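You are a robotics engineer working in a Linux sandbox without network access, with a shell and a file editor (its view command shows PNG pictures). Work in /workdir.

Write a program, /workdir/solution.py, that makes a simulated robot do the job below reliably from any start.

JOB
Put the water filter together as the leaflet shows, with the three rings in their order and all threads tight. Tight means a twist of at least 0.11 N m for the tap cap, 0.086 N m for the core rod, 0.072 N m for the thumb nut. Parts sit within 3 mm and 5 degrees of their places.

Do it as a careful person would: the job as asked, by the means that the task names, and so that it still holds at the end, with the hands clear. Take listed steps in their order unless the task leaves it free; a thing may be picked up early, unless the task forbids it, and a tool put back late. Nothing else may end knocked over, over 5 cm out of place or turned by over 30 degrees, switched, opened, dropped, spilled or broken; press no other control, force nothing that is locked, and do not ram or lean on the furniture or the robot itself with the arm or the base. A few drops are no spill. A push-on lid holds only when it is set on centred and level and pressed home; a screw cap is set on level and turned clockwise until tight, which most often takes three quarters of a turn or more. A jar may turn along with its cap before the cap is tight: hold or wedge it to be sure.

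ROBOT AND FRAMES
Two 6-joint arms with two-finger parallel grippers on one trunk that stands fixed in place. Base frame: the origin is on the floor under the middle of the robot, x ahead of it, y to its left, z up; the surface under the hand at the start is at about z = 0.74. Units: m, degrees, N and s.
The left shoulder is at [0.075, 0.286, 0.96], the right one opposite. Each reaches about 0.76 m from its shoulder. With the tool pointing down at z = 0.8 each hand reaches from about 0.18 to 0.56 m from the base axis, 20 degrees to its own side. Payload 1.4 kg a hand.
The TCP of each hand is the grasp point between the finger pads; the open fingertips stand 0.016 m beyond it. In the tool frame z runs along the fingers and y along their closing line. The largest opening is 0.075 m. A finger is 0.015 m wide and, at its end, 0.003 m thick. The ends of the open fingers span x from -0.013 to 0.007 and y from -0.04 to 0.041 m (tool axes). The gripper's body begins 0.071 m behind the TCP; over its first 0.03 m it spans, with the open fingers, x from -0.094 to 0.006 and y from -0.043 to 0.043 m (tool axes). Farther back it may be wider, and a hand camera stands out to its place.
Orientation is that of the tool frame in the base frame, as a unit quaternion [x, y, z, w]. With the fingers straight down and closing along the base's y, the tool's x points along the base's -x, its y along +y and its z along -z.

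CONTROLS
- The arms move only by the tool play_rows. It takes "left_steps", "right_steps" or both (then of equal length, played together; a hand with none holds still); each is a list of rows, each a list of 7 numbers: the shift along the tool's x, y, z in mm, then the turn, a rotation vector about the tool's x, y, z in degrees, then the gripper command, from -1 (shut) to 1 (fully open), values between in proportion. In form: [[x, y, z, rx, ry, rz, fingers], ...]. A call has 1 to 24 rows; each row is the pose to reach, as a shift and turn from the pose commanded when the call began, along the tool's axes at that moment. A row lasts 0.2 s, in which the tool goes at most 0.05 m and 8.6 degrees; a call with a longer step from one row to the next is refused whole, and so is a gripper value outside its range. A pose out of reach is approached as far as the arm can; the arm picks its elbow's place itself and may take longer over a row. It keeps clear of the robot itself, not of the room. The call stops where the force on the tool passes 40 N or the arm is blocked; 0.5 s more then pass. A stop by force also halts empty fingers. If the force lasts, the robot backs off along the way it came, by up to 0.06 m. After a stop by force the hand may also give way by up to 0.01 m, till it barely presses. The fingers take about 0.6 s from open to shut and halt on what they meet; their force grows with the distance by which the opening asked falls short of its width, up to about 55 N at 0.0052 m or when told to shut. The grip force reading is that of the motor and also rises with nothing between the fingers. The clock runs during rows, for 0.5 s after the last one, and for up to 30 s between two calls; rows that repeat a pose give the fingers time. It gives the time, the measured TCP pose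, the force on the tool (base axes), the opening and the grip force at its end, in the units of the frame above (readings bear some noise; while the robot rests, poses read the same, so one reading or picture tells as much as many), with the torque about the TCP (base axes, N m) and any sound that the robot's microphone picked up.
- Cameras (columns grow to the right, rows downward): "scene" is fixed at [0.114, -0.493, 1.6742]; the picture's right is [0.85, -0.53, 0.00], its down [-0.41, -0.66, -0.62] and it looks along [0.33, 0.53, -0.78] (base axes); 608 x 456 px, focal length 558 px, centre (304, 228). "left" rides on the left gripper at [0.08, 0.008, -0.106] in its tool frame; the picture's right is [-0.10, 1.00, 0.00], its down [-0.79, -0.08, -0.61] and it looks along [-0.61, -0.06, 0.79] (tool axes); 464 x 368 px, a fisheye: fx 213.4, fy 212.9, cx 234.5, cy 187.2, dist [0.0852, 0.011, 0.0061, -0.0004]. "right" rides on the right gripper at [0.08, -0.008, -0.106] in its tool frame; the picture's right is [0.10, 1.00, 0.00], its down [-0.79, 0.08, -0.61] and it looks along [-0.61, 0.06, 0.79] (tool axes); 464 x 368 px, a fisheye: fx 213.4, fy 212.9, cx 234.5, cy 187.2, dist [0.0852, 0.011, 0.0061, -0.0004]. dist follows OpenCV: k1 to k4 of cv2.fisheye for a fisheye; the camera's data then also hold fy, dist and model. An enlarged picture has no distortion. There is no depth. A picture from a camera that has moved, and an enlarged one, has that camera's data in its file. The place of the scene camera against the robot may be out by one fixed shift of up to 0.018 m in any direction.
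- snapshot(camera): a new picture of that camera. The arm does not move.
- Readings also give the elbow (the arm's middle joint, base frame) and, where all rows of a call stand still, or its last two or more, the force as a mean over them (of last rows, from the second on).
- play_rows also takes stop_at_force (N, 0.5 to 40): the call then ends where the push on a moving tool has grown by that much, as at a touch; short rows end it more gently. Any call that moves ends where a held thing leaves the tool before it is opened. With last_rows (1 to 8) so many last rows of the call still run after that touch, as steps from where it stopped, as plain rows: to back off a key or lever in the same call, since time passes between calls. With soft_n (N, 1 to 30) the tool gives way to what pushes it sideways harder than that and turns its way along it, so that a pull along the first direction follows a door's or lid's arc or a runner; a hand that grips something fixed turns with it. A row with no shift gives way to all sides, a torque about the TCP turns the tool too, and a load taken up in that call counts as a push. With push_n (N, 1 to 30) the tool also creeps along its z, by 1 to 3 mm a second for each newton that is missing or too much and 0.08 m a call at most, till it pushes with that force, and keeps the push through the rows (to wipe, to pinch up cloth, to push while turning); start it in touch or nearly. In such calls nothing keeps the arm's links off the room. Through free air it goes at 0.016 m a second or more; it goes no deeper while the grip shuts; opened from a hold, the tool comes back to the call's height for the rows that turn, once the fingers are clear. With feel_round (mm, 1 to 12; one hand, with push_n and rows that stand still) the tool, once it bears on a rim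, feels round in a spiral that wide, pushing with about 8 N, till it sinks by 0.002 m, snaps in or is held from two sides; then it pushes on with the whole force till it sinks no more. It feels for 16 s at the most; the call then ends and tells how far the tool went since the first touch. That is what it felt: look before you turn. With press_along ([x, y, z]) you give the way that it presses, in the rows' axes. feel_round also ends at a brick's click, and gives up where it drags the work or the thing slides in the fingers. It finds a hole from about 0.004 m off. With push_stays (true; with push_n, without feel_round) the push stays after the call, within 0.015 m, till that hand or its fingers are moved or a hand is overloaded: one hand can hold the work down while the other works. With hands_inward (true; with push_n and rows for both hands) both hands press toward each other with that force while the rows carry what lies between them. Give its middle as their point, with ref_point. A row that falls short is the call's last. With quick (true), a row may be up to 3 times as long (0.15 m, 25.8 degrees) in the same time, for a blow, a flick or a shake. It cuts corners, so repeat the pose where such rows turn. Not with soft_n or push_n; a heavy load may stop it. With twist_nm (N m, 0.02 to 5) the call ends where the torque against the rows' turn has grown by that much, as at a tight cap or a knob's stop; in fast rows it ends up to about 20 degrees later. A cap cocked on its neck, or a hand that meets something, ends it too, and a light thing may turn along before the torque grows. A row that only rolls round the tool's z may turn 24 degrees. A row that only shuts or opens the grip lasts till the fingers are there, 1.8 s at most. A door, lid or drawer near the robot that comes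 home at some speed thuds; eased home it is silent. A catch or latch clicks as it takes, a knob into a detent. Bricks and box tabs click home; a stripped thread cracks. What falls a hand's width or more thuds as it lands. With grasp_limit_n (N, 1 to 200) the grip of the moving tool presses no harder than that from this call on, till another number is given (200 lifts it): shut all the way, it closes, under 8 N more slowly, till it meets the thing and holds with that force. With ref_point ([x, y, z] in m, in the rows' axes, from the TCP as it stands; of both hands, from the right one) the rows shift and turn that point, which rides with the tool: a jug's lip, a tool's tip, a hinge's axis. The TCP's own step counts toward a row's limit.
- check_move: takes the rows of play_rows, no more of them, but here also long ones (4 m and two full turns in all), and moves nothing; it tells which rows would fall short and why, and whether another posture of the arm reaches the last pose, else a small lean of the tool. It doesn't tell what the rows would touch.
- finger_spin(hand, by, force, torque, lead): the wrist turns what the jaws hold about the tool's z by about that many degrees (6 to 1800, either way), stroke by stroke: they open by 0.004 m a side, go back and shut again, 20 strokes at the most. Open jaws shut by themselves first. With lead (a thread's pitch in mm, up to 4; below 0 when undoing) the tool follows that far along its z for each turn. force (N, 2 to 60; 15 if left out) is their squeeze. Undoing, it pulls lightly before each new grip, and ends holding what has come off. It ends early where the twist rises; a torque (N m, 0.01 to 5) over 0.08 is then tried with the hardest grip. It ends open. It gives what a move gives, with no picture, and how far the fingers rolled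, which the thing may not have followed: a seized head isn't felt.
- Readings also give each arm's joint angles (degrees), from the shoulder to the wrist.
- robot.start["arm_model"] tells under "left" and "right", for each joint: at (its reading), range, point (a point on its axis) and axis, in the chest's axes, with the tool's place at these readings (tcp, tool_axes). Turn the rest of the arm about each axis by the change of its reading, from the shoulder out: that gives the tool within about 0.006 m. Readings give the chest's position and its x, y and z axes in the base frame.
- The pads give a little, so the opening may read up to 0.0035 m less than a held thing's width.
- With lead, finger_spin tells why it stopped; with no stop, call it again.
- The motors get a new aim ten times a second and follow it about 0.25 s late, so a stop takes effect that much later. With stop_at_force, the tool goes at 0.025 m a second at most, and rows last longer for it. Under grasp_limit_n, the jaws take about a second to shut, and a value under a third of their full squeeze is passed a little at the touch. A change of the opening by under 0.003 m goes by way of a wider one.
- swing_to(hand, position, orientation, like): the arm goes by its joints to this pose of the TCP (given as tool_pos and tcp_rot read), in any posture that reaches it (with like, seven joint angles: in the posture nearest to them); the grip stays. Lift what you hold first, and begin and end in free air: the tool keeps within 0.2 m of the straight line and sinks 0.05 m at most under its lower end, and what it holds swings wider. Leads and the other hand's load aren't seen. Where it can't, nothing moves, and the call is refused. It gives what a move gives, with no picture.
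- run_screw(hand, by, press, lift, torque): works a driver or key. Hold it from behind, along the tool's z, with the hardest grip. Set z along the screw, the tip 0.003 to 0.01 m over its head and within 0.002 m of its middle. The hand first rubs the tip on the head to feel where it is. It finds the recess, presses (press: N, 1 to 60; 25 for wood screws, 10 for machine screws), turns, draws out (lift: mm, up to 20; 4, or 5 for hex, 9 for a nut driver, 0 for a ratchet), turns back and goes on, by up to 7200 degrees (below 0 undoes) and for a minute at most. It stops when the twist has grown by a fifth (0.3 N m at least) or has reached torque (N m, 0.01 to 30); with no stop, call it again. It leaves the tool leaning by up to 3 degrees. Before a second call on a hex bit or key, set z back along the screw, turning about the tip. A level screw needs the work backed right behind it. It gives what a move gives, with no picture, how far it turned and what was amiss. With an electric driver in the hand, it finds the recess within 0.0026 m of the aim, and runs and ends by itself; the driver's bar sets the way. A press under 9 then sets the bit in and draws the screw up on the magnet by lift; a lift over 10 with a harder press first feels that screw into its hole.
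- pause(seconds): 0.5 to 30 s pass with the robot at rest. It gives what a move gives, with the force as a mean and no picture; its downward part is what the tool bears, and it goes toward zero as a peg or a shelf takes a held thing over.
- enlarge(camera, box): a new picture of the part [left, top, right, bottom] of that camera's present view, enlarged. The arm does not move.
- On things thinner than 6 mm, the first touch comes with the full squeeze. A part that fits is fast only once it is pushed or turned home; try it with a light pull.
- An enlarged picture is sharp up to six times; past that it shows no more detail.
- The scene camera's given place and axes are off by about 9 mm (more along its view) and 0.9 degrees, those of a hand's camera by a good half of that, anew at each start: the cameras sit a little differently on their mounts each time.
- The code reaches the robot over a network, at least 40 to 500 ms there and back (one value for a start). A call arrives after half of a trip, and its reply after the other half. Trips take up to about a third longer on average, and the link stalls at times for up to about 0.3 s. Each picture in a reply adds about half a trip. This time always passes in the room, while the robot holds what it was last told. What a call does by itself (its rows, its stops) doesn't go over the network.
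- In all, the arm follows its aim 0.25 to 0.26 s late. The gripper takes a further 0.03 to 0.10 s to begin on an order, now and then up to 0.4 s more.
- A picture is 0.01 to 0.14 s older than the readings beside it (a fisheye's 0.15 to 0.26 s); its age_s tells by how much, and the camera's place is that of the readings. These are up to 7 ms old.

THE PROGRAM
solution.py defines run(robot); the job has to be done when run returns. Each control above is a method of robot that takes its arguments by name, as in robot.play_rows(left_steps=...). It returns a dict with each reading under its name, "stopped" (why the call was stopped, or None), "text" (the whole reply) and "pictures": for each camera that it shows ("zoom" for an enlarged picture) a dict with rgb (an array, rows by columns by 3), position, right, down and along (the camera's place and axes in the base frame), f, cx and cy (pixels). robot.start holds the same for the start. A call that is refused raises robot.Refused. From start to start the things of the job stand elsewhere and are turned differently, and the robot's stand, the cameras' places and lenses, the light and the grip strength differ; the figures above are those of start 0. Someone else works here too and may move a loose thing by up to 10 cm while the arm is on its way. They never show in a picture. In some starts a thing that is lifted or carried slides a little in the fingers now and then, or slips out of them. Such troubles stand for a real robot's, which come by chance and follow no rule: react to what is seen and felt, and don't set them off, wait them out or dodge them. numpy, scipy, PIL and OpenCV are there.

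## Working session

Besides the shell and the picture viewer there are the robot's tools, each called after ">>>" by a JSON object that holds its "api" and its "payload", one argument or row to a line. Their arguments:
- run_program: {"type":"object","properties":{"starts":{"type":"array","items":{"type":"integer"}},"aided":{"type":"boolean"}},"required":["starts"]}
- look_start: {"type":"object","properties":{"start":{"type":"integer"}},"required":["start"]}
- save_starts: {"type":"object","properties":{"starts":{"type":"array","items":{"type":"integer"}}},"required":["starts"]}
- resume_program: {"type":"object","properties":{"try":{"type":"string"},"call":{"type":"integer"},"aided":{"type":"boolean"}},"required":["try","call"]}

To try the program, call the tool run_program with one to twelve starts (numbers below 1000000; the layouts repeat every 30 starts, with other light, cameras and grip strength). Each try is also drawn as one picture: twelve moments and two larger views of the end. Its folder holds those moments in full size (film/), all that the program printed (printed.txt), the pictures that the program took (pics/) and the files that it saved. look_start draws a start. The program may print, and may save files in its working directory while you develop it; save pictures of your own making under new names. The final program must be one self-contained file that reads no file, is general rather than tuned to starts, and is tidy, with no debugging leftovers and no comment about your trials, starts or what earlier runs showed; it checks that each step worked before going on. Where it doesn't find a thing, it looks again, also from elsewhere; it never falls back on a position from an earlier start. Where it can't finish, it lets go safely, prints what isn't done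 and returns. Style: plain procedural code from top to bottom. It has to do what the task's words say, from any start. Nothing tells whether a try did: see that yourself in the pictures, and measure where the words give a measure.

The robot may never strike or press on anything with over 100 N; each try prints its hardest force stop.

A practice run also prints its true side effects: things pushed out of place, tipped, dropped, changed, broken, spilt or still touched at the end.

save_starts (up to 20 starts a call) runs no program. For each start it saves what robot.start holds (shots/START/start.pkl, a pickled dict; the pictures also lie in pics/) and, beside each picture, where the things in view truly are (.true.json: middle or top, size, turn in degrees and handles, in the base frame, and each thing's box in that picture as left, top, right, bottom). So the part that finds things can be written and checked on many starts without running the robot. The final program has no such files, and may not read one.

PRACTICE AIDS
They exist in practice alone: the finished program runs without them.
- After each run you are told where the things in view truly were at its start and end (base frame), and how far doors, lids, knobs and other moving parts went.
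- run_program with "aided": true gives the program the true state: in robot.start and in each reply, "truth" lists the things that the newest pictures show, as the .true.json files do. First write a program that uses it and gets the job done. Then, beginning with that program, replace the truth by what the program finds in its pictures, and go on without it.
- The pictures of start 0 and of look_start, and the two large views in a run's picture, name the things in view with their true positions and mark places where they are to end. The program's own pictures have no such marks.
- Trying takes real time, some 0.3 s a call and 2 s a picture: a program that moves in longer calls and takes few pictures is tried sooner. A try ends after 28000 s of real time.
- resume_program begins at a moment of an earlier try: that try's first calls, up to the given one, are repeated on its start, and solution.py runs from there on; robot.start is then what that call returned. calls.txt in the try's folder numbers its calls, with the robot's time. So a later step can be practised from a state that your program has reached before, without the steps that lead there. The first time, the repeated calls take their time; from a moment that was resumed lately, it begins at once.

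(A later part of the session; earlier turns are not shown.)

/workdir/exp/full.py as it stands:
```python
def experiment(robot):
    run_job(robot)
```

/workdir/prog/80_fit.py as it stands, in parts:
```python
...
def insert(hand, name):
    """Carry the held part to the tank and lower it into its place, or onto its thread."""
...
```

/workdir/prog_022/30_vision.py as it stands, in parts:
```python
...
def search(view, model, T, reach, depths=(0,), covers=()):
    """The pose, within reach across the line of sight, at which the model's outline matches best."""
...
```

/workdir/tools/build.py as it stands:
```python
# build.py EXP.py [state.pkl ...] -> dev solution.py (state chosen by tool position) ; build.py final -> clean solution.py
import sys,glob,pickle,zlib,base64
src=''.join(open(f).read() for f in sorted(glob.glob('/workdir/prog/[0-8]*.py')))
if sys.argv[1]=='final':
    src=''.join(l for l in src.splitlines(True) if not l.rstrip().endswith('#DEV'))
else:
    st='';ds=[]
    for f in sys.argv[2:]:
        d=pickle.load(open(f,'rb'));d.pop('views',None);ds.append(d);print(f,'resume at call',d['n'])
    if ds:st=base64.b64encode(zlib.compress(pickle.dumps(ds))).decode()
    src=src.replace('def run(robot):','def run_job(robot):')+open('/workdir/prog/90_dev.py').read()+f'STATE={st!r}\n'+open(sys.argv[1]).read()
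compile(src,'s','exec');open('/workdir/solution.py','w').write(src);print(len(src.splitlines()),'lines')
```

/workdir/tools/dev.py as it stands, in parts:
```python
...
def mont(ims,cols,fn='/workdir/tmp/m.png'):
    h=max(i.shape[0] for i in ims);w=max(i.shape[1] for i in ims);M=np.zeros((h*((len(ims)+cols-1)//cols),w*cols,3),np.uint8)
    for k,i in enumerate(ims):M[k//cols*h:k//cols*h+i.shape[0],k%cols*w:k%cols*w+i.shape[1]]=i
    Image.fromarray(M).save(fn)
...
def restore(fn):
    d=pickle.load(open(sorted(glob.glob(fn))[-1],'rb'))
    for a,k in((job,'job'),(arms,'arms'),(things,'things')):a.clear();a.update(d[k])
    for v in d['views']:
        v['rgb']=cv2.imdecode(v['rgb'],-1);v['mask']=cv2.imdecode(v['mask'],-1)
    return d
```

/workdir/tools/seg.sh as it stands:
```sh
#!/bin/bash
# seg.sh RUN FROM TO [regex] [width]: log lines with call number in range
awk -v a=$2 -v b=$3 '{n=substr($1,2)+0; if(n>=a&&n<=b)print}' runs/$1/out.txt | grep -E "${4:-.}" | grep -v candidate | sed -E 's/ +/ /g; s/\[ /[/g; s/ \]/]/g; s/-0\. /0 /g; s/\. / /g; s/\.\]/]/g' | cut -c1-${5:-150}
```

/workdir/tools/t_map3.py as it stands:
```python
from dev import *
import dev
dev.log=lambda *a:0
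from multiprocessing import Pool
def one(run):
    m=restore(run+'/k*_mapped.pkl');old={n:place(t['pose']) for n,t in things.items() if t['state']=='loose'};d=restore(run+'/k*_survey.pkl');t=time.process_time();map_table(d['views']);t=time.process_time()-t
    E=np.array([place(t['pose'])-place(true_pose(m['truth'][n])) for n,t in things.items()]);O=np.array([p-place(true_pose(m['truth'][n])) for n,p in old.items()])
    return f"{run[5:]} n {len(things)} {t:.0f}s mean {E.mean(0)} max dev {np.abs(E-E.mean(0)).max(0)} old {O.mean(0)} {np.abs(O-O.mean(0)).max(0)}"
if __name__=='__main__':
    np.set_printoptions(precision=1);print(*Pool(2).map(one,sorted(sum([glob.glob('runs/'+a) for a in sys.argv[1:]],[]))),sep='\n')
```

```bash
cd /workdir && timeout 280 python tools/t_map3.py '022_*' | cut -c1-110; python tools/build.py exp/full.py && timeout 280 python tools/mock.py 3 exp/full.py | tail -5
```

```text
022_start30 n 13 36s mean [ 5.7  0.5 -0.1] max dev [1.  1.8 1.1] old [ 5.7  0.5 -0.1] [0.9 1.8 1.1]
022_start32 n 14 35s mean [ 7.6 -0.6 -0.2] max dev [1.9 2.2 1.9] old [ 7.6 -0.6 -0.2] [1.9 2.1 1.9]
022_start34 n 14 36s mean [ 5.  -2.1 -0.2] max dev [1.4 1.9 1.1] old [ 5.  -2.2 -0.2] [1.3 1.7 1. ]
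022_start36 n 14 35s mean [-1.1  0.6  0. ] max dev [1.5 1.4 1.4] old [-1.1  0.6  0. ] [1.5 1.4 1.4]
022_start37 n 14 34s mean [-9.5 -0.9 -0.2] max dev [0.5 2.1 1.1] old [-9.6 -0.8 -0.2] [0.5 2.  1.1]
022_start41 n 14 33s mean [19.7  3.2  0. ] max dev [3.4 2.6 1.1] old [19.6  3.3  0.1] [3.4 2.6 1.3]
022_start42 n 14 33s mean [ 8.2 -2.5 -0.2] max dev [1.2 2.2 1.3] old [ 8.1 -2.5 -0.2] [1.2 2.1 1.2]
022_start43 n 14 33s mean [ 2.4 -3.  -0.4] max dev [1.7 2.4 1.3] old [ 2.3 -3.  -0.4] [1.6 2.4 1.3]
022_start44 n 13 35s mean [-5.4  3.9  0.1] max dev [1.9 2.7 1.3] old [-5.4  3.8  0. ] [1.8 2.6 1.4]
022_start45 n 14 31s mean [3.4 3.7 0. ] max dev [3.1 1.8 0.9] old [3.2 3.6 0.1] [3.  1.8 0.9]
022_start47 n 14 34s mean [-6.4  4.5 -0.2] max dev [2.7 1.6 1.3] old [-6.5  4.5 -0.2] [2.7 1.6 1.4]
022_start48 n 14 32s mean [-3.5 -4.9 -0.3] max dev [2.4 2.6 1.4] old [-3.4 -4.9 -0.3] [2.4 2.6 1.4]
1855 lines
[382 599] DONE sleeve 
[403 630] DONE plate 
[532 849] DONE nut 
[554 884] DONE upper tank 
[574 912] DONE lid 
```

```bash
cd /workdir
python tools/build.py exp/full.py
```

```text
1855 lines
```

>>> {"api": "run_program", "payload": {
  "starts": [61,62,63,65,68,69,70,71,72,75,76,79],
  "aided": true
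}}

```text
start 61: the program ran to its end; ended at 880 s after 742 calls; force stops 0; side effects: none; picture: runs/023_start61/film.png
truly, at the start (base frame, m): lower tank middle [0.443, -0.014, 0.823], turned -90.0 degrees; tap plunger middle [0.361, -0.118, 0.758], turned -94.0 degrees; filter deck middle [0.31, 0.167, 0.755], turned -90.0 degrees; gasket middle [0.217, -0.402, 0.744], turned 109.0 degrees; mineral ring middle [0.333, -0.26, 0.754], turned 123.0 degrees; sand ring middle [0.337, -0.192, 0.754], turned -2.0 degrees; carbon ring middle [0.512, -0.455, 0.75], turned -121.0 degrees; ceramic sleeve middle [0.263, -0.016, 0.772], turned 59.0 degrees; end plate middle [0.282, 0.29, 0.748], turned -32.0 degrees; upper tank middle [0.472, 0.321, 0.803], turned -82.0 degrees; filter lid middle [0.46, 0.167, 0.762], turned -90.0 degrees; tap cap middle [0.389, -0.455, 0.753], turned 169.0 degrees; core rod middle [0.485, -0.333, 0.787], turned 90.0 degrees; thumb nut middle [0.277, -0.321, 0.754], turned -91.0 degrees; grey tray middle [0.385, -0.255, 0.746], turned -90.0 degrees; green tray middle [0.385, 0.245, 0.746], turned -90.0 degrees
truly, at the end (base frame, m): lower tank middle [0.382, -0.054, 0.823], turned -10.0 degrees; filter deck middle [0.387, -0.03, 0.88], turned -111.0 degrees; gasket middle [0.388, -0.03, 0.883], turned 37.0 degrees; ceramic sleeve middle [0.385, -0.03, 0.92], turned 88.0 degrees; end plate middle [0.386, -0.03, 0.957], turned -23.0 degrees; upper tank middle [0.387, -0.031, 0.938], turned -134.0 degrees; filter lid middle [0.387, -0.031, 1.008], turned -119.0 degrees; tap cap middle [0.368, -0.137, 0.815], turned -103.0 degrees; thumb nut middle [0.386, -0.031, 0.972], turned -11.0 degrees; grey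 tray middle [0.386, -0.255, 0.746], turned -90.0 degrees; green tray middle [0.385, 0.245, 0.746], turned -90.0 degrees

start 62: the program ran to its end; ended at 964 s after 795 calls; force stops 0; side effects: none; picture: runs/023_start62/film.png
truly, at the start (base frame, m): lower tank middle [0.484, 0.064, 0.823], turned -92.0 degrees; tap plunger middle [0.351, 0.14, 0.758], turned -87.0 degrees; filter deck middle [0.43, 0.27, 0.755], turned -93.0 degrees; gasket middle [0.529, -0.241, 0.748], turned -170.0 degrees; mineral ring middle [0.361, -0.06, 0.754], turned 93.0 degrees; sand ring middle [0.448, -0.151, 0.754], turned 140.0 degrees; carbon ring middle [0.605, -0.366, 0.75], turned 79.0 degrees; ceramic sleeve middle [0.598, -0.061, 0.776], turned -14.0 degrees; end plate middle [0.399, 0.444, 0.748], turned 68.0 degrees; upper tank middle [0.544, 0.422, 0.803], turned 86.0 degrees; filter lid middle [0.58, 0.262, 0.762], turned -93.0 degrees; tap cap middle [0.673, -0.336, 0.753], turned -101.0 degrees; core rod middle [0.585, -0.233, 0.787], turned 90.0 degrees; thumb nut middle [0.337, 0.041, 0.75], turned -126.0 degrees; green tray middle [0.509, 0.344, 0.746], turned -93.0 degrees; grey tray middle [0.485, -0.155, 0.746], turned -90.0 degrees
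truly, at the end (base frame, m): lower tank middle [0.427, 0.054, 0.823], turned -26.0 degrees; filter deck middle [0.438, 0.075, 0.88], turned -132.0 degrees; gasket middle [0.438, 0.074, 0.883], turned 169.0 degrees; ceramic sleeve middle [0.438, 0.074, 0.92], turned 6.0 degrees; end plate middle [0.438, 0.075, 0.957], turned 26.0 degrees; upper tank middle [0.438, 0.075, 0.938], turned 42.0 degrees; filter lid middle [0.439, 0.074, 1.008], turned -122.0 degrees; tap cap middle [0.39, -0.023, 0.815], turned -48.0 degrees; thumb nut middle [0.437, 0.075, 0.972], turned 173.0 degrees; green tray middle [0.509, 0.344, 0.746], turned -93.0 degrees; grey tray middle [0.486, -0.153, 0.746], turned -90.0 degrees

start 63: the program ran to its end; ended at 1146 s after 815 calls; force stops 0; side effects: none; picture: runs/023_start63/film.png
truly, at the start (base frame, m): lower tank middle [0.483, 0.03, 0.823], turned -93.0 degrees; tap plunger middle [0.448, -0.307, 0.762], turned 137.0 degrees; filter deck middle [0.36, 0.217, 0.755], turned -90.0 degrees; gasket middle [0.332, -0.392, 0.744], turned -134.0 degrees; mineral ring middle [0.258, -0.263, 0.75], turned 36.0 degrees; sand ring middle [0.303, -0.005, 0.75], turned 48.0 degrees; carbon ring middle [0.341, -0.184, 0.754], turned -64.0 degrees; ceramic sleeve middle [0.637, -0.274, 0.772], turned 167.0 degrees; end plate middle [0.355, 0.398, 0.748], turned -172.0 degrees; upper tank middle [0.51, 0.373, 0.803], turned -90.0 degrees; filter lid middle [0.51, 0.217, 0.762], turned -90.0 degrees; tap cap middle [0.592, -0.416, 0.753], turned -34.0 degrees; core rod middle [0.535, -0.283, 0.787], turned 90.0 degrees; thumb nut middle [0.481, -0.163, 0.754], turned -174.0 degrees; green tray middle [0.435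, 0.295, 0.746], turned -90.0 degrees; grey tray middle [0.435, -0.205, 0.746], turned -90.0 degrees
truly, at the end (base frame, m): lower tank middle [0.412, -0.002, 0.823], turned -21.0 degrees; filter deck middle [0.421, 0.02, 0.88], turned -122.0 degrees; gasket middle [0.421, 0.021, 0.883], turned -77.0 degrees; ceramic sleeve middle [0.421, 0.019, 0.92], turned -153.0 degrees; end plate middle [0.421, 0.02, 0.957], turned 142.0 degrees; upper tank middle [0.422, 0.019, 0.938], turned -134.0 degrees; filter lid middle [0.422, 0.018, 1.008], turned -119.0 degrees; tap cap middle [0.382, -0.081, 0.815], turned 25.0 degrees; thumb nut middle [0.42, 0.02, 0.972], turned -163.0 degrees; green tray middle [0.435, 0.295, 0.746], turned -90.0 degrees; grey tray middle [0.435, -0.205, 0.746], turned -90.0 degrees

start 65: the program ran to its end; ended at 1031 s after 736 calls; force stops 0; side effects: none; picture: runs/023_start65/film.png
truly, at the start (base frame, m): lower tank middle [0.455, -0.029, 0.823], turned 84.0 degrees; tap plunger middle [0.247, -0.169, 0.762], turned -177.0 degrees; filter deck middle [0.297, 0.189, 0.756], turned -170.0 degrees; gasket middle [0.328, -0.336, 0.748], turned -48.0 degrees; mineral ring middle [0.574, -0.349, 0.75], turned 150.0 degrees; sand ring middle [0.442, -0.432, 0.75], turned 166.0 degrees; carbon ring middle [0.248, -0.04, 0.75], turned 157.0 degrees; ceramic sleeve middle [0.25, 0.039, 0.772], turned -96.0 degrees; end plate middle [0.305, 0.325, 0.748], turned -90.0 degrees; upper tank middle [0.46, 0.323, 0.803], turned -90.0 degrees; filter lid middle [0.46, 0.167, 0.762], turned -90.0 degrees; tap cap middle [0.486, -0.257, 0.757], turned -147.0 degrees; core rod middle [0.485, -0.333, 0.787],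 turned 90.0 degrees; thumb nut middle [0.252, -0.436, 0.75], turned 95.0 degrees; grey tray middle [0.385, -0.255, 0.746], turned -90.0 degrees; green tray middle [0.385, 0.245, 0.746], turned -90.0 degrees
truly, at the end (base frame, m): lower tank middle [0.392, -0.048, 0.823], turned -11.0 degrees; filter deck middle [0.397, -0.026, 0.88], turned 171.0 degrees; gasket middle [0.398, -0.025, 0.883], turned 41.0 degrees; ceramic sleeve middle [0.397, -0.025, 0.92], turned -146.0 degrees; end plate middle [0.397, -0.025, 0.957], turned -97.0 degrees; upper tank middle [0.396, -0.025, 0.938], turned -133.0 degrees; filter lid middle [0.397, -0.024, 1.008], turned -119.0 degrees; tap cap middle [0.375, -0.131, 0.816], turned -84.0 degrees; thumb nut middle [0.397, -0.026, 0.972], turned -144.0 degrees; grey tray middle [0.385, -0.255, 0.746], turned -90.0 degrees; green tray middle [0.385, 0.245, 0.746], turned -90.0 degrees

start 68: the program ran to its end; ended at 928 s after 786 calls; force stops 0; side effects: none; picture: runs/023_start68/film.png
truly, at the start (base frame, m): lower tank middle [0.479, -0.029, 0.823], turned -97.0 degrees; tap plunger middle [0.476, -0.14, 0.762], turned -42.0 degrees; filter deck middle [0.37, 0.164, 0.755], turned -91.0 degrees; gasket middle [0.388, -0.465, 0.744], turned 51.0 degrees; mineral ring middle [0.314, -0.001, 0.75], turned -97.0 degrees; sand ring middle [0.377, -0.334, 0.754], turned -29.0 degrees; carbon ring middle [0.65, -0.291, 0.75], turned -55.0 degrees; ceramic sleeve middle [0.525, -0.18, 0.776], turned -90.0 degrees; end plate middle [0.404, 0.316, 0.748], turned -27.0 degrees; upper tank middle [0.522, 0.319, 0.803], turned -91.0 degrees; filter lid middle [0.52, 0.163, 0.762], turned -91.0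 degrees; tap cap middle [0.333, -0.215, 0.757], turned 87.0 degrees; core rod middle [0.535, -0.333, 0.787], turned 90.0 degrees; thumb nut middle [0.539, -0.417, 0.75], turned -161.0 degrees; grey tray middle [0.435, -0.255, 0.746], turned -90.0 degrees; green tray middle [0.446, 0.242, 0.746], turned -91.0 degrees
truly, at the end (base frame, m): lower tank middle [0.419, -0.059, 0.823], turned -24.0 degrees; filter deck middle [0.427, -0.038, 0.88], turned -111.0 degrees; gasket middle [0.427, -0.038, 0.883], turned 119.0 degrees; ceramic sleeve middle [0.427, -0.039, 0.92], turned -61.0 degrees; end plate middle [0.428, -0.037, 0.957], turned -68.0 degrees; upper tank middle [0.427, -0.037, 0.938], turned -145.0 degrees; filter lid middle [0.426, -0.038, 1.008], turned -157.0 degrees; tap cap middle [0.385, -0.137, 0.815], turned 92.0 degrees; thumb nut middle [0.428, -0.038, 0.972], turned -84.0 degrees; grey tray middle [0.435, -0.255, 0.746], turned -90.0 degrees; green tray middle [0.446, 0.242, 0.746], turned -90.0 degrees

start 69: the program ran to its end; ended at 859 s after 704 calls; force stops 0; side effects: none; picture: runs/023_start69/film.png
truly, at the start (base frame, m): lower tank middle [0.481, -0.132, 0.823], turned -91.0 degrees; tap plunger middle [0.378, -0.36, 0.762], turned 160.0 degrees; filter deck middle [0.358, 0.06, 0.755], turned -90.0 degrees; gasket middle [0.353, -0.52, 0.744], turned 21.0 degrees; mineral ring middle [0.342, -0.427, 0.754], turned 141.0 degrees; sand ring middle [0.583, -0.505, 0.75], turned 168.0 degrees; carbon ring middle [0.637, -0.376, 0.75], turned -68.0 degrees; ceramic sleeve middle [0.532, -0.268, 0.776], turned 100.0 degrees; end plate middle [0.329, 0.258, 0.748], turned 51.0 degrees; upper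 tank middle [0.508, 0.215, 0.803], turned -90.0 degrees; filter lid middle [0.508, 0.059, 0.762], turned -90.0 degrees; tap cap middle [0.346, -0.094, 0.753], turned 166.0 degrees; core rod middle [0.535, -0.433, 0.787], turned 90.0 degrees; thumb nut middle [0.404, -0.25, 0.754], turned 25.0 degrees; green tray middle [0.433, 0.138, 0.746], turned -90.0 degrees; grey tray middle [0.435, -0.355, 0.746], turned -90.0 degrees
truly, at the end (base frame, m): lower tank middle [0.369, -0.16, 0.823], turned -18.0 degrees; filter deck middle [0.375, -0.138, 0.88], turned -111.0 degrees; gasket middle [0.374, -0.138, 0.883], turned 110.0 degrees; ceramic sleeve middle [0.375, -0.139, 0.92], turned 129.0 degrees; end plate middle [0.375, -0.138, 0.957], turned 20.0 degrees; upper tank middle [0.374, -0.138, 0.938], turned -142.0 degrees; filter lid middle [0.375, -0.139, 1.008], turned -91.0 degrees; tap cap middle [0.343, -0.241, 0.815], turned 168.0 degrees; thumb nut middle [0.376, -0.138, 0.972], turned -36.0 degrees; grey tray middle [0.435, -0.355, 0.746], turned -90.0 degrees; green tray middle [0.433, 0.138, 0.746], turned -90.0 degrees

start 70: the program ran to its end; ended at 985 s after 719 calls; force stops 0; side effects: none; picture: runs/023_start70/film.png
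truly, at the start (base frame, m): lower tank middle [0.377, -0.015, 0.823], turned -91.0 degrees; tap plunger middle [0.244, 0.028, 0.758], turned -70.0 degrees; filter deck middle [0.303, 0.17, 0.755], turned -93.0 degrees; gasket middle [0.351, -0.462, 0.744], turned 35.0 degrees; mineral ring middle [0.451, -0.229, 0.754], turned -21.0 degrees; sand ring middle [0.596, -0.39, 0.75], turned -122.0 degrees; carbon ring middle [0.288, -0.228, 0.754], turned -107.0 degrees; ceramic sleeve middle [0.667, -0.247, 0.772], turned -50.0 degrees; end plate middle [0.287, 0.378, 0.748], turned 84.0 degrees; upper tank middle [0.461, 0.318, 0.803], turned -93.0 degrees; filter lid middle [0.453, 0.162, 0.762], turned -93.0 degrees; tap cap middle [0.449, -0.39, 0.753], turned -108.0 degrees; core rod middle [0.483, -0.314, 0.787], turned 90.0 degrees; thumb nut middle [0.262, -0.396, 0.75], turned -152.0 degrees; grey tray middle [0.384, -0.235, 0.746], turned -90.0 degrees; green tray middle [0.382, 0.244, 0.746], turned -93.0 degrees
truly, at the end (base frame, m): lower tank middle [0.382, -0.043, 0.823], turned -18.0 degrees; filter deck middle [0.388, -0.021, 0.88], turned -114.0 degrees; gasket middle [0.388, -0.021, 0.883], turned 104.0 degrees; ceramic sleeve middle [0.388, -0.021, 0.92], turned -20.0 degrees; end plate middle [0.39, -0.02, 0.957], turned -34.0 degrees; upper tank middle [0.389, -0.02, 0.938], turned -137.0 degrees; filter lid middle [0.389, -0.02, 1.008], turned -113.0 degrees; tap cap middle [0.356, -0.124, 0.815], turned -47.0 degrees; thumb nut middle [0.389, -0.021, 0.972], turned -66.0 degrees; green tray middle [0.382, 0.244, 0.746], turned -93.0 degrees; grey tray middle [0.384, -0.235, 0.746], turned -90.0 degrees

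start 71: the program ran to its end; ended at 928 s after 813 calls; force stops 0; side effects: none; picture: runs/023_start71/film.png
truly, at the start (base frame, m): lower tank middle [0.417, 0.029, 0.823], turned -89.0 degrees; tap plunger middle [0.315, -0.43, 0.758], turned -121.0 degrees; filter deck middle [0.306, 0.288, 0.755], turned 71.0 degrees; gasket middle [0.241, -0.031, 0.744], turned -92.0 degrees; mineral ring middle [0.426, -0.163, 0.754], turned 21.0 degrees; sand ring middle [0.385, -0.245, 0.754], turned 13.0 degrees; carbon ring middle [0.328, -0.114, 0.754], turned 24.0 degrees; ceramic sleeve middle [0.592, -0.293, 0.772], turned -137.0 degrees; end plate middle [0.248, 0.054, 0.744], turned 129.0 degrees; upper tank middle [0.46, 0.373, 0.803], turned -90.0 degrees; filter lid middle [0.46, 0.217, 0.762], turned -90.0 degrees; tap cap middle [0.415, -0.398, 0.753], turned -66.0 degrees; core rod middle [0.485, -0.283, 0.787], turned 90.0 degrees; thumb nut middle [0.492, -0.142, 0.754], turned -88.0 degrees; green tray middle [0.385, 0.295, 0.746], turned -90.0 degrees; grey tray middle [0.385, -0.205, 0.746], turned -90.0 degrees
truly, at the end (base frame, m): lower tank middle [0.367, -0.016, 0.823], turned -17.0 degrees; filter deck middle [0.374, 0.006, 0.88], turned 60.0 degrees; gasket middle [0.375, 0.007, 0.883], turned -34.0 degrees; ceramic sleeve middle [0.375, 0.006, 0.92], turned -96.0 degrees; end plate middle [0.374, 0.007, 0.957], turned 158.0 degrees; upper tank middle [0.374, 0.006, 0.938], turned -145.0 degrees; filter lid middle [0.373, 0.006, 1.008], turned -120.0 degrees; tap cap middle [0.342, -0.097, 0.815], turned 8.0 degrees; thumb nut middle [0.373, 0.006, 0.972], turned -75.0 degrees; green tray middle [0.385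, 0.295, 0.746], turned -90.0 degrees; grey tray middle [0.385, -0.205, 0.746], turned -90.0 degrees

start 72: the program ran to its end; ended at 894 s after 769 calls; force stops 0; side effects: none; picture: runs/023_start72/film.png
truly, at the start (base frame, m): lower tank middle [0.472, 0.038, 0.823], turned -94.0 degrees; tap plunger middle [0.22, 0.055, 0.758], turned -9.0 degrees; filter deck middle [0.31, 0.217, 0.755], turned -90.0 degrees; gasket middle [0.327, -0.293, 0.748], turned 139.0 degrees; mineral ring middle [0.419, -0.267, 0.754], turned 177.0 degrees; sand ring middle [0.275, 0.057, 0.75], turned 88.0 degrees; carbon ring middle [0.271, -0.116, 0.754], turned 62.0 degrees; ceramic sleeve middle [0.521, -0.372, 0.772], turned 96.0 degrees; end plate middle [0.262, 0.348, 0.748], turned 139.0 degrees; upper tank middle [0.46, 0.373, 0.803], turned -90.0 degrees; filter lid middle [0.46, 0.217, 0.762], turned -90.0 degrees; tap cap middle [0.484, -0.21, 0.757], turned 159.0 degrees; core rod middle [0.485, -0.283, 0.787], turned 90.0 degrees; thumb nut middle [0.562, -0.253, 0.75], turned 11.0 degrees; green tray middle [0.385, 0.295, 0.746], turned -90.0 degrees; grey tray middle [0.385, -0.205, 0.746], turned -90.0 degrees
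truly, at the end (base frame, m): lower tank middle [0.378, -0.01, 0.823], turned -17.0 degrees; filter deck middle [0.384, 0.012, 0.88], turned -92.0 degrees; gasket middle [0.383, 0.012, 0.883], turned 117.0 degrees; ceramic sleeve middle [0.383, 0.011, 0.92], turned -137.0 degrees; end plate middle [0.384, 0.013, 0.957], turned -120.0 degrees; upper tank middle [0.384, 0.012, 0.938], turned -143.0 degrees; filter lid middle [0.383, 0.012, 1.008], turned -120.0 degrees; tap cap middle [0.354, -0.092, 0.815], turned -158.0 degrees; thumb nut middle [0.384, 0.012, 0.972], turned 28.0 degrees; green tray middle [0.385, 0.295, 0.746], turned -90.0 degrees; grey tray middle [0.385, -0.205, 0.746], turned -90.0 degrees

start 75: the program ran to its end; ended at 844 s after 751 calls; force stops 0; side effects: none; picture: runs/023_start75/film.png
truly, at the start (base frame, m): lower tank middle [0.464, -0.078, 0.823], turned -92.0 degrees; tap plunger middle [0.313, -0.267, 0.762], turned -112.0 degrees; filter deck middle [0.31, 0.117, 0.755], turned -90.0 degrees; gasket middle [0.24, -0.081, 0.744], turned -106.0 degrees; mineral ring middle [0.212, -0.233, 0.75], turned 149.0 degrees; sand ring middle [0.403, -0.524, 0.75], turned -113.0 degrees; carbon ring middle [0.419, -0.23, 0.754], turned -128.0 degrees; ceramic sleeve middle [0.406, -0.348, 0.776], turned 75.0 degrees; end plate middle [0.287, 0.237, 0.748], turned -173.0 degrees; upper tank middle [0.46, 0.273, 0.803], turned -90.0 degrees; filter lid middle [0.476, 0.1, 0.763], turned 5.0 degrees; tap cap middle [0.66, -0.344, 0.753], turned -24.0 degrees; core rod middle [0.485, -0.383, 0.787], turned 90.0 degrees; thumb nut middle [0.565, -0.501, 0.75], turned -96.0 degrees; grey tray middle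 [0.385, -0.305, 0.746], turned -90.0 degrees; green tray middle [0.385, 0.195, 0.746], turned -90.0 degrees
truly, at the end (base frame, m): lower tank middle [0.372, -0.107, 0.823], turned -12.0 degrees; filter deck middle [0.377, -0.084, 0.88], turned -100.0 degrees; gasket middle [0.376, -0.084, 0.883], turned -67.0 degrees; ceramic sleeve middle [0.376, -0.084, 0.92], turned 109.0 degrees; end plate middle [0.377, -0.084, 0.957], turned 161.0 degrees; upper tank middle [0.377, -0.084, 0.938], turned -134.0 degrees; filter lid middle [0.376, -0.083, 1.008], turned -15.0 degrees; tap cap middle [0.355, -0.19, 0.815], turned 17.0 degrees; thumb nut middle [0.377, -0.084, 0.972], turned -60.0 degrees; grey tray middle [0.385, -0.305, 0.746], turned -90.0 degrees; green tray middle [0.385, 0.194, 0.746], turned -90.0 degrees

start 76: the program ran to its end; ended at 1304 s after 814 calls; force stops 0; side effects: none; picture: runs/023_start76/film.png
truly, at the start (base frame, m): lower tank middle [0.525, 0.03, 0.823], turned -90.0 degrees; tap plunger middle [0.373, 0.029, 0.758], turned -79.0 degrees; filter deck middle [0.4, 0.208, 0.755], turned -89.0 degrees; gasket middle [0.379, -0.397, 0.744], turned -66.0 degrees; mineral ring middle [0.342, -0.037, 0.75], turned -118.0 degrees; sand ring middle [0.384, -0.2, 0.754], turned -75.0 degrees; carbon ring middle [0.309, -0.253, 0.75], turned 68.0 degrees; ceramic sleeve middle [0.454, -0.109, 0.776], turned 48.0 degrees; end plate middle [0.425, 0.358, 0.748], turned -90.0 degrees; upper tank middle [0.546, 0.368, 0.803], turned -89.0 degrees; filter lid middle [0.55, 0.212, 0.762], turned -89.0 degrees; tap cap middle [0.599, -0.213, 0.757], turned 154.0 degrees; core rod middle [0.588, -0.279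, 0.787], turned 91.0 degrees; thumb nut middle [0.664, -0.386, 0.75], turned -109.0 degrees; grey tray middle [0.488, -0.201, 0.746], turned -89.0 degrees; green tray middle [0.473, 0.288, 0.746], turned -89.0 degrees
truly, at the end (base frame, m): lower tank middle [0.366, -0.008, 0.823], turned -13.0 degrees; filter deck middle [0.371, 0.014, 0.88], turned -118.0 degrees; gasket middle [0.371, 0.015, 0.883], turned -7.0 degrees; ceramic sleeve middle [0.371, 0.014, 0.92], turned 67.0 degrees; end plate middle [0.372, 0.015, 0.957], turned -139.0 degrees; upper tank middle [0.37, 0.015, 0.938], turned -136.0 degrees; filter lid middle [0.369, 0.014, 1.008], turned -120.0 degrees; tap cap middle [0.346, -0.091, 0.815], turned -160.0 degrees; thumb nut middle [0.372, 0.014, 0.972], turned -73.0 degrees; green tray middle [0.473, 0.288, 0.746], turned -89.0 degrees; grey tray middle [0.488, -0.201, 0.746], turned -89.0 degrees

start 79: the program ran to its end; ended at 1291 s after 951 calls; force stops 0; side effects: none; picture: runs/023_start79/film.png
truly, at the start (base frame, m): lower tank middle [0.448, 0.08, 0.823], turned -87.0 degrees; tap plunger middle [0.422, -0.02, 0.758], turned 3.0 degrees; filter deck middle [0.292, 0.269, 0.755], turned -91.0 degrees; gasket middle [0.667, -0.151, 0.744], turned -143.0 degrees; mineral ring middle [0.389, -0.201, 0.754], turned -141.0 degrees; sand ring middle [0.302, -0.22, 0.754], turned -2.0 degrees; carbon ring middle [0.278, -0.33, 0.75], turned -72.0 degrees; ceramic sleeve middle [0.475, -0.08, 0.776], turned -90.0 degrees; end plate middle [0.286, 0.46, 0.748], turned 38.0 degrees; upper tank middle [0.445, 0.422, 0.803], turned -91.0 degrees; filter lid middle [0.442, 0.266, 0.762], turned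 -91.0 degrees; tap cap middle [0.246, 0.045, 0.753], turned -117.0 degrees; core rod middle [0.485, -0.233, 0.787], turned 90.0 degrees; thumb nut middle [0.497, -0.344, 0.75], turned 174.0 degrees; grey tray middle [0.385, -0.155, 0.746], turned -90.0 degrees; green tray middle [0.369, 0.345, 0.746], turned -91.0 degrees
truly, at the end (base frame, m): lower tank middle [0.375, 0.044, 0.823], turned -12.0 degrees; filter deck middle [0.381, 0.067, 0.88], turned -85.0 degrees; gasket middle [0.381, 0.067, 0.883], turned -104.0 degrees; ceramic sleeve middle [0.38, 0.067, 0.92], turned -110.0 degrees; end plate middle [0.381, 0.067, 0.957], turned -33.0 degrees; upper tank middle [0.38, 0.067, 0.938], turned -137.0 degrees; filter lid middle [0.38, 0.067, 1.008], turned -130.0 degrees; tap cap middle [0.357, -0.039, 0.816], turned -95.0 degrees; thumb nut middle [0.38, 0.066, 0.972], turned -148.0 degrees; green tray middle [0.369, 0.345, 0.746], turned -91.0 degrees; grey tray middle [0.385, -0.155, 0.746], turned -90.0 degrees
```

```bash
cd /workdir; cp -r prog prog_023; for r in runs/023_*; do echo "== $r $(cat $r/printed.txt | head -3)"; grep -E "TROUBLE|Traceback|tight way" $r/out.txt | cut -c1-110; done; cat tools/strokes.py; python tools/bias.py '023_*'
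```

```text
== runs/023_start61 
== runs/023_start62 
[49 65] TROUBLE the fingers do not get down beside the red ring
[257 311]    tight way -0.12 [18.1 17.9]
[463 568]    tight way -9.37 [17.1 21.4]
[594 722]    tight way -1.78 [ 7.6 15. ]
== runs/023_start63 
[49 75] TROUBLE the tank is not where it was
[452 636]    tight way -4.52 [18.1  2.3]
[463 657]    tight way -6.32 [-0.9 16.7]
== runs/023_start65 
[476 677] TROUBLE the plate is not where it was
== runs/023_start68 
[418 496]    tight way -2.11 [12.4 16.7]
[438 514]    tight way -0.48 [18.8 40. ]
[520 605]    tight way -5.2 [15.5 15.1]
[736 879] TROUBLE the fingers have lost the lid
== runs/023_start69 
[420 516]    tight way -0.17 [20.  22.4]
[682 829]    tight way -0.77 [40.  19.5]
[688 839]    tight way -4.22 [12.8 15.2]
== runs/023_start70 
== runs/023_start71 
[239 278]    tight way -7.75 [35.1  7.8]
[248 288]    tight way -7.78 [13.8 17.9]
[554 631]    tight way -6.47 [ 9.3 15.1]
== runs/023_start72 
[424 497]    tight way -1.04 [19.1 40. ]
[425 501]    tight way -2.21 [40.   9.2]
[432 510]    tight way -5.08 [10.8 16.7]
[492 573] TROUBLE the sleeve is not where it was
[523 610]    tight way -0.61 [ 8.4 15.1]
== runs/023_start75 
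[256 272]    tight way -4.35 [30.7 10.3]
[265 282]    tight way -7.29 [16.1 17.9]
[416 469]    tight way -8.37 [32.3  9.8]
[422 477]    tight way -9.73 [10.4 16.7]
[444 499]    tight way -1.29 [20.  22.4]
[453 512] TROUBLE the fingers have lost the yellow ring
== runs/023_start76 
[450 728]    tight way -0.26 [22.  22.4]
[769 1238] TROUBLE the lid does not sit in its place
[791 1268] TROUBLE the lid does not sit in its place
== runs/023_start79 
[52 90]    tight way -inf [40.  13.6]
[52 90] TROUBLE the hand has no clear way
[53 92]    tight way -12.04 [40.  10.8]
[83 130] TROUBLE the cap is not where it was
[84 135]    tight way -5.1 [40.   8.8]
[91 145]    tight way -6.71 [11.4 40. ]
[111 174] TROUBLE the tank is not where it was
[135 204] TROUBLE the tank is not where it was
[177 253] TROUBLE the tank is not where it was
[203 286] TROUBLE the tank is not where it was
[228 315] TROUBLE the tank is not where it was
[263 355] TROUBLE the tank is not where it was
[630 853]    tight way -1.02 [19. 40.]
# strokes.py RUNGLOB : compact list of strokes: turned(!=stopped)/height/rel
import sys,glob,re
for r in sorted(glob.glob('runs/'+sys.argv[1])):
    name=None;out=[]
    for l in open(r+'/out.txt'):
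        m=re.search(r'grip (cap|rod|nut)',l)
        if m:name=m[1]
        if ' wind ' in l and name in sys.argv[2:]:out.append('\n'+r[5:]+' '+name+':')
        m=re.search(r'stroke (\S+) (True|False) (\S+) .*?(?:T \[\s*\S+\s+\S+\s+(\S+?)\s*\] rel (\d+).*)?$',l)
        if m and name in sys.argv[2:]:out.append(f"{float(m[1]):.0f}{'!'*(m[2]=='False')}"+(f"/{float(m[4]):.0f}/{m[5]}" if m[4] else ''))
    s=' '.join(out)
    for line in s.split('\n'):
        w=line.split()
        if w:print(' '.join(w[:4]+['..']+w[-8:] if len(w)>13 else w))
true-believed mean/std | believed above (first tries) | drift in lower | success
plunger 14 [ 0.4 -0.  -0.2] [0.8 0.6 0.4] | [-0.7 -0.1] [0.5 0.4] | [1.  0.2] [1.2 0.6] | 0.86
cap 12 [ 1.4  0.2 -1. ] [1.3 0.9 0.9] | [-1.   0.4] [0.6 0.5] | [ 0.6 -0.5] [1.  0.9] | 1.0
deck 16 [ 0.   0.2 -0.3] [0.5 0.5 0.8] | [-0.6  0. ] [0.5 0.3] | [0.8 0.2] [0.6 0.4] | 0.69
gasket 12 [ 0.   0.2 -0.4] [1.  0.8 1.2] | [-0.5 -0.1] [0.4 0.4] | [0.5 0. ] [0.8 0.4] | 1.0
rod 14 [ 0.7  0.5 -0.3] [1.  1.1 0.6] | [-0.3  0.1] [0.6 0.4] | [ 0.5 -0.2] [1.2 0.3] | 0.86
red_ring 13 [-0.1  0.  -0.3] [1.  0.5 0.8] | [-0.5 -0.2] [0.4 0.4] | [0.9 0.1] [1.1 0.6] | 0.92
yellow_ring 14 [0.3 0.  0.2] [1.6 0.6 0.9] | [-0.5  0.1] [0.4 0.3] | [ 1.1 -0.1] [1.3 0.5] | 0.86
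black_ring 12 [-1.2  0.3 -0. ] [0.8 0.7 0.5] | [-0.5 -0.1] [0.3 0.5] | [ 1.2 -0. ] [1.  0.3] | 1.0
sleeve 12 [ 0.1 -0.1  0.5] [1.  0.9 0.8] | [-0.5 -0.1] [0.7 0.4] | [ 0.5 -0. ] [1.1 0.5] | 1.0
plate 17 [-0.4 -0.4 -1.1] [0.9 1.2 1. ] | [-0.4 -0.1] [0.5 0.5] | [0.8 0. ] [1.4 0.6] | 0.71
nut 13 [ 0.1  0.3 -0.3] [0.9 0.8 1.1] | [-0.3  0. ] [0.4 0.5] | [ 0.6 -0.2] [0.8 0.5] | 0.92
upper_tank 12 [ 0.7  0.  -0.9] [1.  1.1 1. ] | [-1.8 -0.1] [1.1 0.6] | [1.3 0.1] [1.1 0.6] | 1.0
lid 14 [ 0.1 -0.2 -0.6] [1.1 1.1 0.7] | [-0.3 -0.1] [0.6 0.3] | [0.4 0.2] [0.9 0.5] | 1.0
```

```bash
cd /workdir && cat > tools/tight.py <<'E'
# true total turn (unwrapped via believed turn) and the last twists, per thread
import sys,glob,re
import numpy as np
for r in sorted(glob.glob('runs/'+sys.argv[1])):
    name=None;S={};r0={}
    for l in open(r+'/out.txt'):
        m=re.search(r' wind (\w+)',l)
        if m:name=m[1]
        if ' settled ' in l:
            m=re.search(r'rel (\d+)',l);S[name]=[(0,0,int(m[1]) if m else 0,0)]
        m=re.search(r'stroke (\S+) (True|False) (\S+) ',l)
        if m:
            k=re.search(r'rel (\d+) .* (-?\d+)/\d+$',l);S[name].append((float(m[1]),float(m[3]),int(k[1]) if k else 0,int(k[2]) if k else 0))
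        m=re.search(r'DONE (cap|rod|nut) .*rel (\d+) .* (-?\d+)/\d+$',l)
        if m:r0[m[1]]=int(m[2])
    out=[]
    for n,A in S.items():
        A=np.array(A);d=-np.diff(A[:,2]);b=np.diff(A[:,0]);tot=np.cumsum(b+(d-b+180)%360-180)
        out.append(f"{n} bel {A[-1,0]:.0f} "+(f"true {' '.join(f'{t:.0f}' for t in tot[-4:])} end {tot[-1]+(A[-1,2]-r0.get(n,0)+180)%360-180:.0f} " if A[:,2].any() else '')+f"tw {' '.join(f'{100*t:.0f}' for t in A[-4:,1])}")
    print(r[-4:],' | '.join(out))
E
python tools/tight.py '023_*'; ls runs/023_start79 | grep -v pkl; bash tools/seg.sh 023_start79 44 290 'TROUBLE|sight|site|park|grip|candidate tank|see tank|shut' 170 | cut -c1-170 | head -70
```

```text
rt61 cap bel 1079 true 1061 1068 1076 1079 end 1078 tw 16 18 24 30 | rod bel 2172 true 2152 2159 2164 2168 end 2168 tw 7 16 23 29 | nut bel 2178 true 2160 2166 2172 2178 end 2178 tw 12 17 29 40
rt62 cap bel 1085 true 1063 1070 1077 1080 end 1079 tw 17 19 24 38 | rod bel 2182 true 2155 2162 2163 2169 end 2170 tw 2 5 9 21 | nut bel 2172 true 2152 2159 2166 2172 end 2172 tw 10 13 25 30
rt63 cap bel 1090 true 1071 1077 1080 1080 end 1080 tw 21 19 33 23 | rod bel 2170 true 2149 2156 2162 2168 end 2168 tw 6 13 26 25 | nut bel 2172 true 2151 2158 2165 2170 end 2170 tw 6 13 24 22
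rt65 cap bel 1078 true 1052 1060 1067 1074 end 1074 tw 8 13 22 25 | rod bel 2171 true 2154 2161 2167 2173 end 2173 tw 6 13 22 36 | nut bel 2173 true 2152 2159 2166 2172 end 2172 tw 11 6 20 21
rt68 cap bel 1092 true 1070 1078 1080 1080 end 1080 tw 23 19 40 34 | rod bel 2173 true 2152 2159 2166 2170 end 2171 tw 12 17 20 32 | nut bel 2173 true 2154 2162 2168 2173 end 2173 tw 4 15 24 32
rt69 cap bel 1081 true 1059 1066 1073 1079 end 1079 tw 14 20 22 31 | rod bel 2180 true 2157 2164 2169 2171 end 2171 tw 15 18 31 31 | nut bel 2174 true 2148 2155 2162 2168 end 2169 tw 10 9 18 35
rt70 cap bel 1084 true 1063 1070 1077 1077 end 1077 tw 17 21 25 43 | rod bel 2173 true 2154 2161 2168 2174 end 2174 tw 7 17 24 32 | nut bel 2172 true 2152 2160 2166 2172 end 2172 tw 7 16 23 32
rt71 cap bel 1085 true 1064 1071 1078 1080 end 1079 tw 18 17 24 38 | rod bel 2172 true 2150 2157 2163 2169 end 2169 tw 3 6 19 32 | nut bel 2165 true 2147 2154 2161 2167 end 2167 tw 11 12 21 25
rt72 cap bel 1085 true 1064 1071 1078 1080 end 1079 tw 9 21 22 45 | rod bel 2175 true 2152 2159 2166 2172 end 2172 tw 4 2 24 35 | nut bel 2175 true 2150 2158 2166 2172 end 2172 tw 7 11 23 32
rt75 cap bel 1123 true 1103 1110 1117 1117 end 1116 tw 19 15 29 25 | rod bel 2173 true 2151 2158 2165 2170 end 2170 tw 8 11 26 34 | nut bel 2173 true 2154 2162 2168 2173 end 2173 tw 11 11 23 29
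rt76 cap bel 1084 true 1063 1070 1077 1080 end 1080 tw 20 17 22 50 | rod bel 2179 true 2157 2164 2170 2176 end 2176 tw 11 18 36 36 | nut bel 2173 true 2151 2159 2167 2174 end 2174 tw 6 11 27 28
rt79 cap bel 1076 true 1060 1067 1073 1079 end 1078 tw 14 17 24 27 | rod bel 2174 true 2152 2160 2167 2174 end 2174 tw 7 18 20 29 | nut bel 2173 true 2151 2158 2165 2171 end 2171 tw 10 8 20 22
calls.txt
film
film.png
out.txt
pics
printed.txt
solution.py
[50 86] see tank [-0.8 2.2 0.3] [-0.1 0.4] -100.76 0.62
[50 86] grip plunger 3.54 left 31 pitch, yaw, side, ahead -5 -110 1 1.37
[52 90] TROUBLE the hand has no clear way
[52 90] grip plunger 2.95 left 23 pitch, yaw, side, ahead -5 -120 1 1.37
[56 96] sight plunger [-1.2 1 1.9] [0.3 -0.2] 0.61 1.0
[59 101] shut plunger 10.8 23.9 T [-30.1 54.4 1] rel 14 tilt 1 tank [382 68] -11/0
[64 104] see tank [0.3 -0.9 1.3] [-0.3 0] -101.09 0.47
[64 104] see tank [0.3 -0.9 1.3] [-0.3 0] -101.09 0.47
[64 104] see tank [0.3 -0.9 1.3] [-0.3 0] -101.09 0.47
[69 109] see tank [-0.2 1.1 1.3] [-0.1 0.2] -100.96 0.46
[69 109] see tank [-0.2 1.1 1.3] [-0.1 0.2] -100.96 0.46
[69 109] see tank [-0.2 1.1 1.3] [-0.1 0.2] -100.96 0.46
[78 120] see tank [0.1 0.7 2] [-0.1 0.3] -100.82 0.5
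[78 120] see tank [0.1 0.7 2] [-0.1 0.3] -100.82 0.5
[78 120] see tank [0.1 0.7 2] [-0.1 0.3] -100.82 0.5
[78 120] grip cap 3.94 right 51 pitch, yaw, side, ahead 35 80 1 1.57
[82 130] sight cap [10.9 -5.8 4.6] [-0.4 -0] 0.03 0.0
[83 130] TROUBLE the cap is not where it was
[83 130] grip cap 2.33 left 43 pitch, yaw, side, ahead -5 -150 1 0.48
[83 130] grip cap 3.27 left 43 pitch, yaw, side, ahead -5 -150 1 1.42
[83 130] park cap left [290 600 740]
[87 139] sight cap [1.1 2.4 -3.5] [0 0] 0.73 0.92
[90 144] shut cap 31.0 27.0 T [-137.6 -99.9 0] rel 251 tilt 0 tank [382 68] -11/0
[98 158] sight cap [-0.1 -0.4 1.4] [0.1 0.2] 0.75 0.99
[98 158] grip cap 2.83 left 51 pitch, yaw, side, ahead -5 10 1 0.48
[100 160] sight cap [-0.1 -0.1 -0.6] [0.1 0.3] 0.78 0.98
[105 167] shut cap 31.0 29.0 T [-613.5 -198.6 0] rel 51 tilt 0 tank [382 68] -11/0
[111 174] see tank [0.9 0.9 1] [0.9 -0.2] -101.24 0.2
[111 174] see tank [1.2 2 1.2] [1.4 -0.3] -100.81 0.24
[111 174] see tank [1.2 2 1.2] [1.4 -0.3] -100.81 0.24
[111 174] TROUBLE the tank is not where it was
[130 200] see tank [0 0.6 0.2] [-0.3 -0.1] -100.95 0.4
[130 200] see tank [0 0.6 0.2] [-0.3 -0.1] -100.95 0.4
[130 200] see tank [-0.1 0.7 0.3] [-0.3 -0] -100.9 0.4
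[135 204] see tank [-0.4 2.5 0.8] [1 -0.3] -102.15 0.24
[135 204] see tank [-0.4 2.8 0.7] [1.2 -0.3] -102.19 0.23
[135 204] see tank [-0.5 2 0.8] [0.8 -0.2] -101.88 0.24
[135 204] TROUBLE the tank is not where it was
[172 249] see tank [0 1.7 0.3] [0.5 0.1] -100.84 0.34
[172 249] see tank [0.6 3.3 0.5] [1.2 -0.2] -100.83 0.25
[172 249] see tank [-0.5 0.3 0.3] [-0.2 0.3] -100.94 0.36
[177 253] see tank [2.7 5.2 2] [2.3 -0.8] -101.76 0.1
[177 253] see tank [2.7 5.1 2] [2.2 -0.8] -101.94 0.1
[177 253] see tank [0.1 4.7 -1.9] [1.4 0.1] -100.81 0.19
[177 253] TROUBLE the tank is not where it was
[197 280] see tank [2.4 -0.7 0.9] [-0.5 -1] -101.68 0.37
[197 280] see tank [2.4 -0.7 0.9] [-0.5 -1] -101.68 0.37
[197 280] see tank [2.4 -0.7 0.9] [-0.5 -1] -101.68 0.37
[203 286] see tank [-1.6 4 1.7] [1.5 -0.7] -102.42 0.28
[203 286] see tank [-2.1 4.4 0.8] [1.4 -0.5] -102.24 0.18
[203 286] see tank [-2.1 4.5 0.7] [1.5 -0.5] -102.23 0.16
[203 286] TROUBLE the tank is not where it was
[223 310] see tank [-0.2 -1 -0.2] [-0.3 -0.1] -101.18 0.38
[223 310] see tank [-0.2 -1 -0.2] [-0.3 -0.1] -101.18 0.38
[223 310] see tank [-0.2 -1 -0.2] [-0.3 -0.1] -101.18 0.38
[228 315] see tank [-0.4 4.2 0.3] [1.6 -0.1] -101.79 0.12
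[228 315] see tank [-0.4 4.2 0.3] [1.6 -0.1] -101.79 0.12
[228 315] see tank [-0.4 4.2 0.3] [1.6 -0.1] -101.79 0.12
[228 315] TROUBLE the tank is not where it was
[263 355] see tank [1.9 3.3 0.7] [1.6 -0.7] -100.91 0.24
[263 355] see tank [1.9 3.3 0.7] [1.6 -0.7] -100.91 0.24
[263 355] see tank [1.9 3.3 0.7] [1.6 -0.7] -100.91 0.24
[263 355] TROUBLE the tank is not where it was
[283 381] see tank [1.7 -0.2 0.9] [-0.4 -0.9] -101.49 0.41
[283 381] see tank [1.7 -0.2 0.9] [-0.4 -0.9] -101.5 0.41
[283 381] see tank [1.7 -0.2 0.9] [-0.4 -0.9] -101.5 0.41
[288 385] see tank [-1.6 0.8 0.5] [0 -0.2] -101.36 0.37
[288 385] see tank [-1.6 0.9 0.5] [0 -0.2] -101.38 0.36
[288 385] see tank [-1.3 1.9 0.8] [0.4 -0.3] -101.85 0.31
```

```bash
cd /workdir && cat tools/show.py; ls runs/023_start79/*lost* runs/023_start63/*lost*; cat > tmp/a.py <<'E'
import sys;sys.path.insert(0,'tools')
from dev import *
ims=[]
for f in ['023_start79/k0111_lost_tank','023_start79/k0177_lost_tank','023_start63/k0049_lost_tank']:
    d=restore('runs/'+f+'.pkl')
    for v in d['views']:ims.append(v['rgb'])
d=restore('runs/023_start79/k0069_line_plunger.pkl');ims.append(d['views'][1]['rgb'])
mont(ims,3)
E
python tmp/a.py; bash tools/seg.sh 023_start63 40 75 'TROUBLE|sight|site|park|grip|candidate tank|see tank|shut|down' 170 | cut -c1-170 | head -20
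```

```text
# show.py COLS SIZE pkl[:view] ... : montage of kept views with fitted overlays
from dev import *
ims=[]
for a in sys.argv[3:]:
    g,_,k=a.partition(':')
    for f in sorted(glob.glob('runs/'+g+'*.pkl'))[:1 if k.endswith('f') else 99]:
        d=restore(f);n=os.path.basename(f)[6:-4].split('_',1)[-1].replace('_',' ');v=d['views'][int(k.rstrip('fn') or -1)]
        it=[(model_of(n),d['T'])] if 'T' in d and 'n' not in k else []
        if 'tank' in d and 'n' not in k:it.append((model_of('tank'),d['tank']))
        im=overlay(v,it);s=int(sys.argv[2])/im.shape[1];im=cv2.resize(im,None,fx=s,fy=s,interpolation=cv2.INTER_AREA)
        cv2.putText(im,f[14:-4],(3,12),0,.4,(255,0,255),1);ims.append(im)
mont(ims,int(sys.argv[1]))
runs/023_start79/k0111_lost_tank.pkl
runs/023_start79/k0135_lost_tank.pkl
runs/023_start79/k0177_lost_tank.pkl
runs/023_start79/k0203_lost_tank.pkl
runs/023_start79/k0228_lost_tank.pkl
runs/023_start79/k0263_lost_tank.pkl
[44 39] site [420 20 740] []
[44 39] grip plunger 4.37 right 31 pitch, yaw, side, ahead 21 0 1 1.99
[44 39] grip cap 3.83 right 51 pitch, yaw, side, ahead 35 -10 1 1.45
[44 39] grip yellow ring 3.8 right 63 pitch, yaw, side, ahead 46 60 1 1.49
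[44 39] grip nut 3.96 right 49 pitch, yaw, side, ahead 28 20 1 1.58
[44 39] tank grip 3.92 left 34 28 -70
[44 39] tank grip 3.94 right 34 28 10
[48 75] sight tank [1 -0.4 2.1] [0 -0.4] 0.5 0.11
[49 75] TROUBLE the tank is not where it was
[66 95] site [420 20 740] []
[66 95] grip plunger 4.37 right 31 pitch, yaw, side, ahead 21 0 1 1.99
[66 95] grip cap 3.83 right 51 pitch, yaw, side, ahead 35 -10 1 1.45
[66 95] grip yellow ring 3.8 right 63 pitch, yaw, side, ahead 46 60 1 1.49
[66 95] grip nut 3.96 right 49 pitch, yaw, side, ahead 28 20 1 1.58
[66 95] tank grip 3.42 left 34 28 -50
[66 95] tank grip 3.49 right 34 41 -20
[70 105] sight tank [-0.5 0 0.8] [-0.2 -0.3] 0.57 0.61
[74 112] shut tank 15.6 33.1 T [0 0 0] rel 0 tilt 0 tank [506 29] -93/0ls: cannot access 'runs/023_start63/*lost*': No such file or directory
Traceback (most recent call last):
  File "/workdir/tmp/a.py", line 5, in <module>
    d=restore('runs/'+f+'.pkl')
  File "/workdir/tools/dev.py", line 35, in restore
    d=pickle.load(open(sorted(glob.glob(fn))[-1],'rb'))
                       ~~~~~~~~~~~~~~~~~~~~~^^^^
IndexError: list index out of range
```

View /workdir/tmp/m.png

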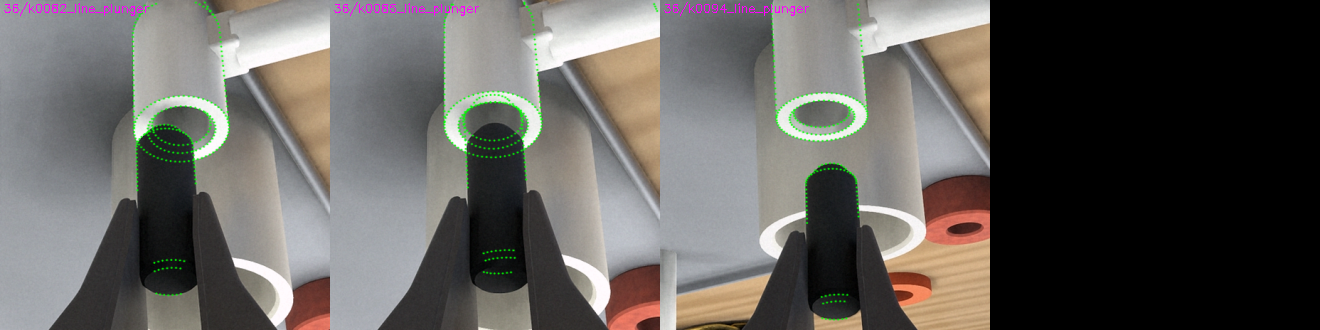

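```bash
cd /workdir && sed -i 's/k0049_lost_tank/k0048_sight_tank/' tmp/a.py && python tmp/a.py
```

```text
(no output)
```

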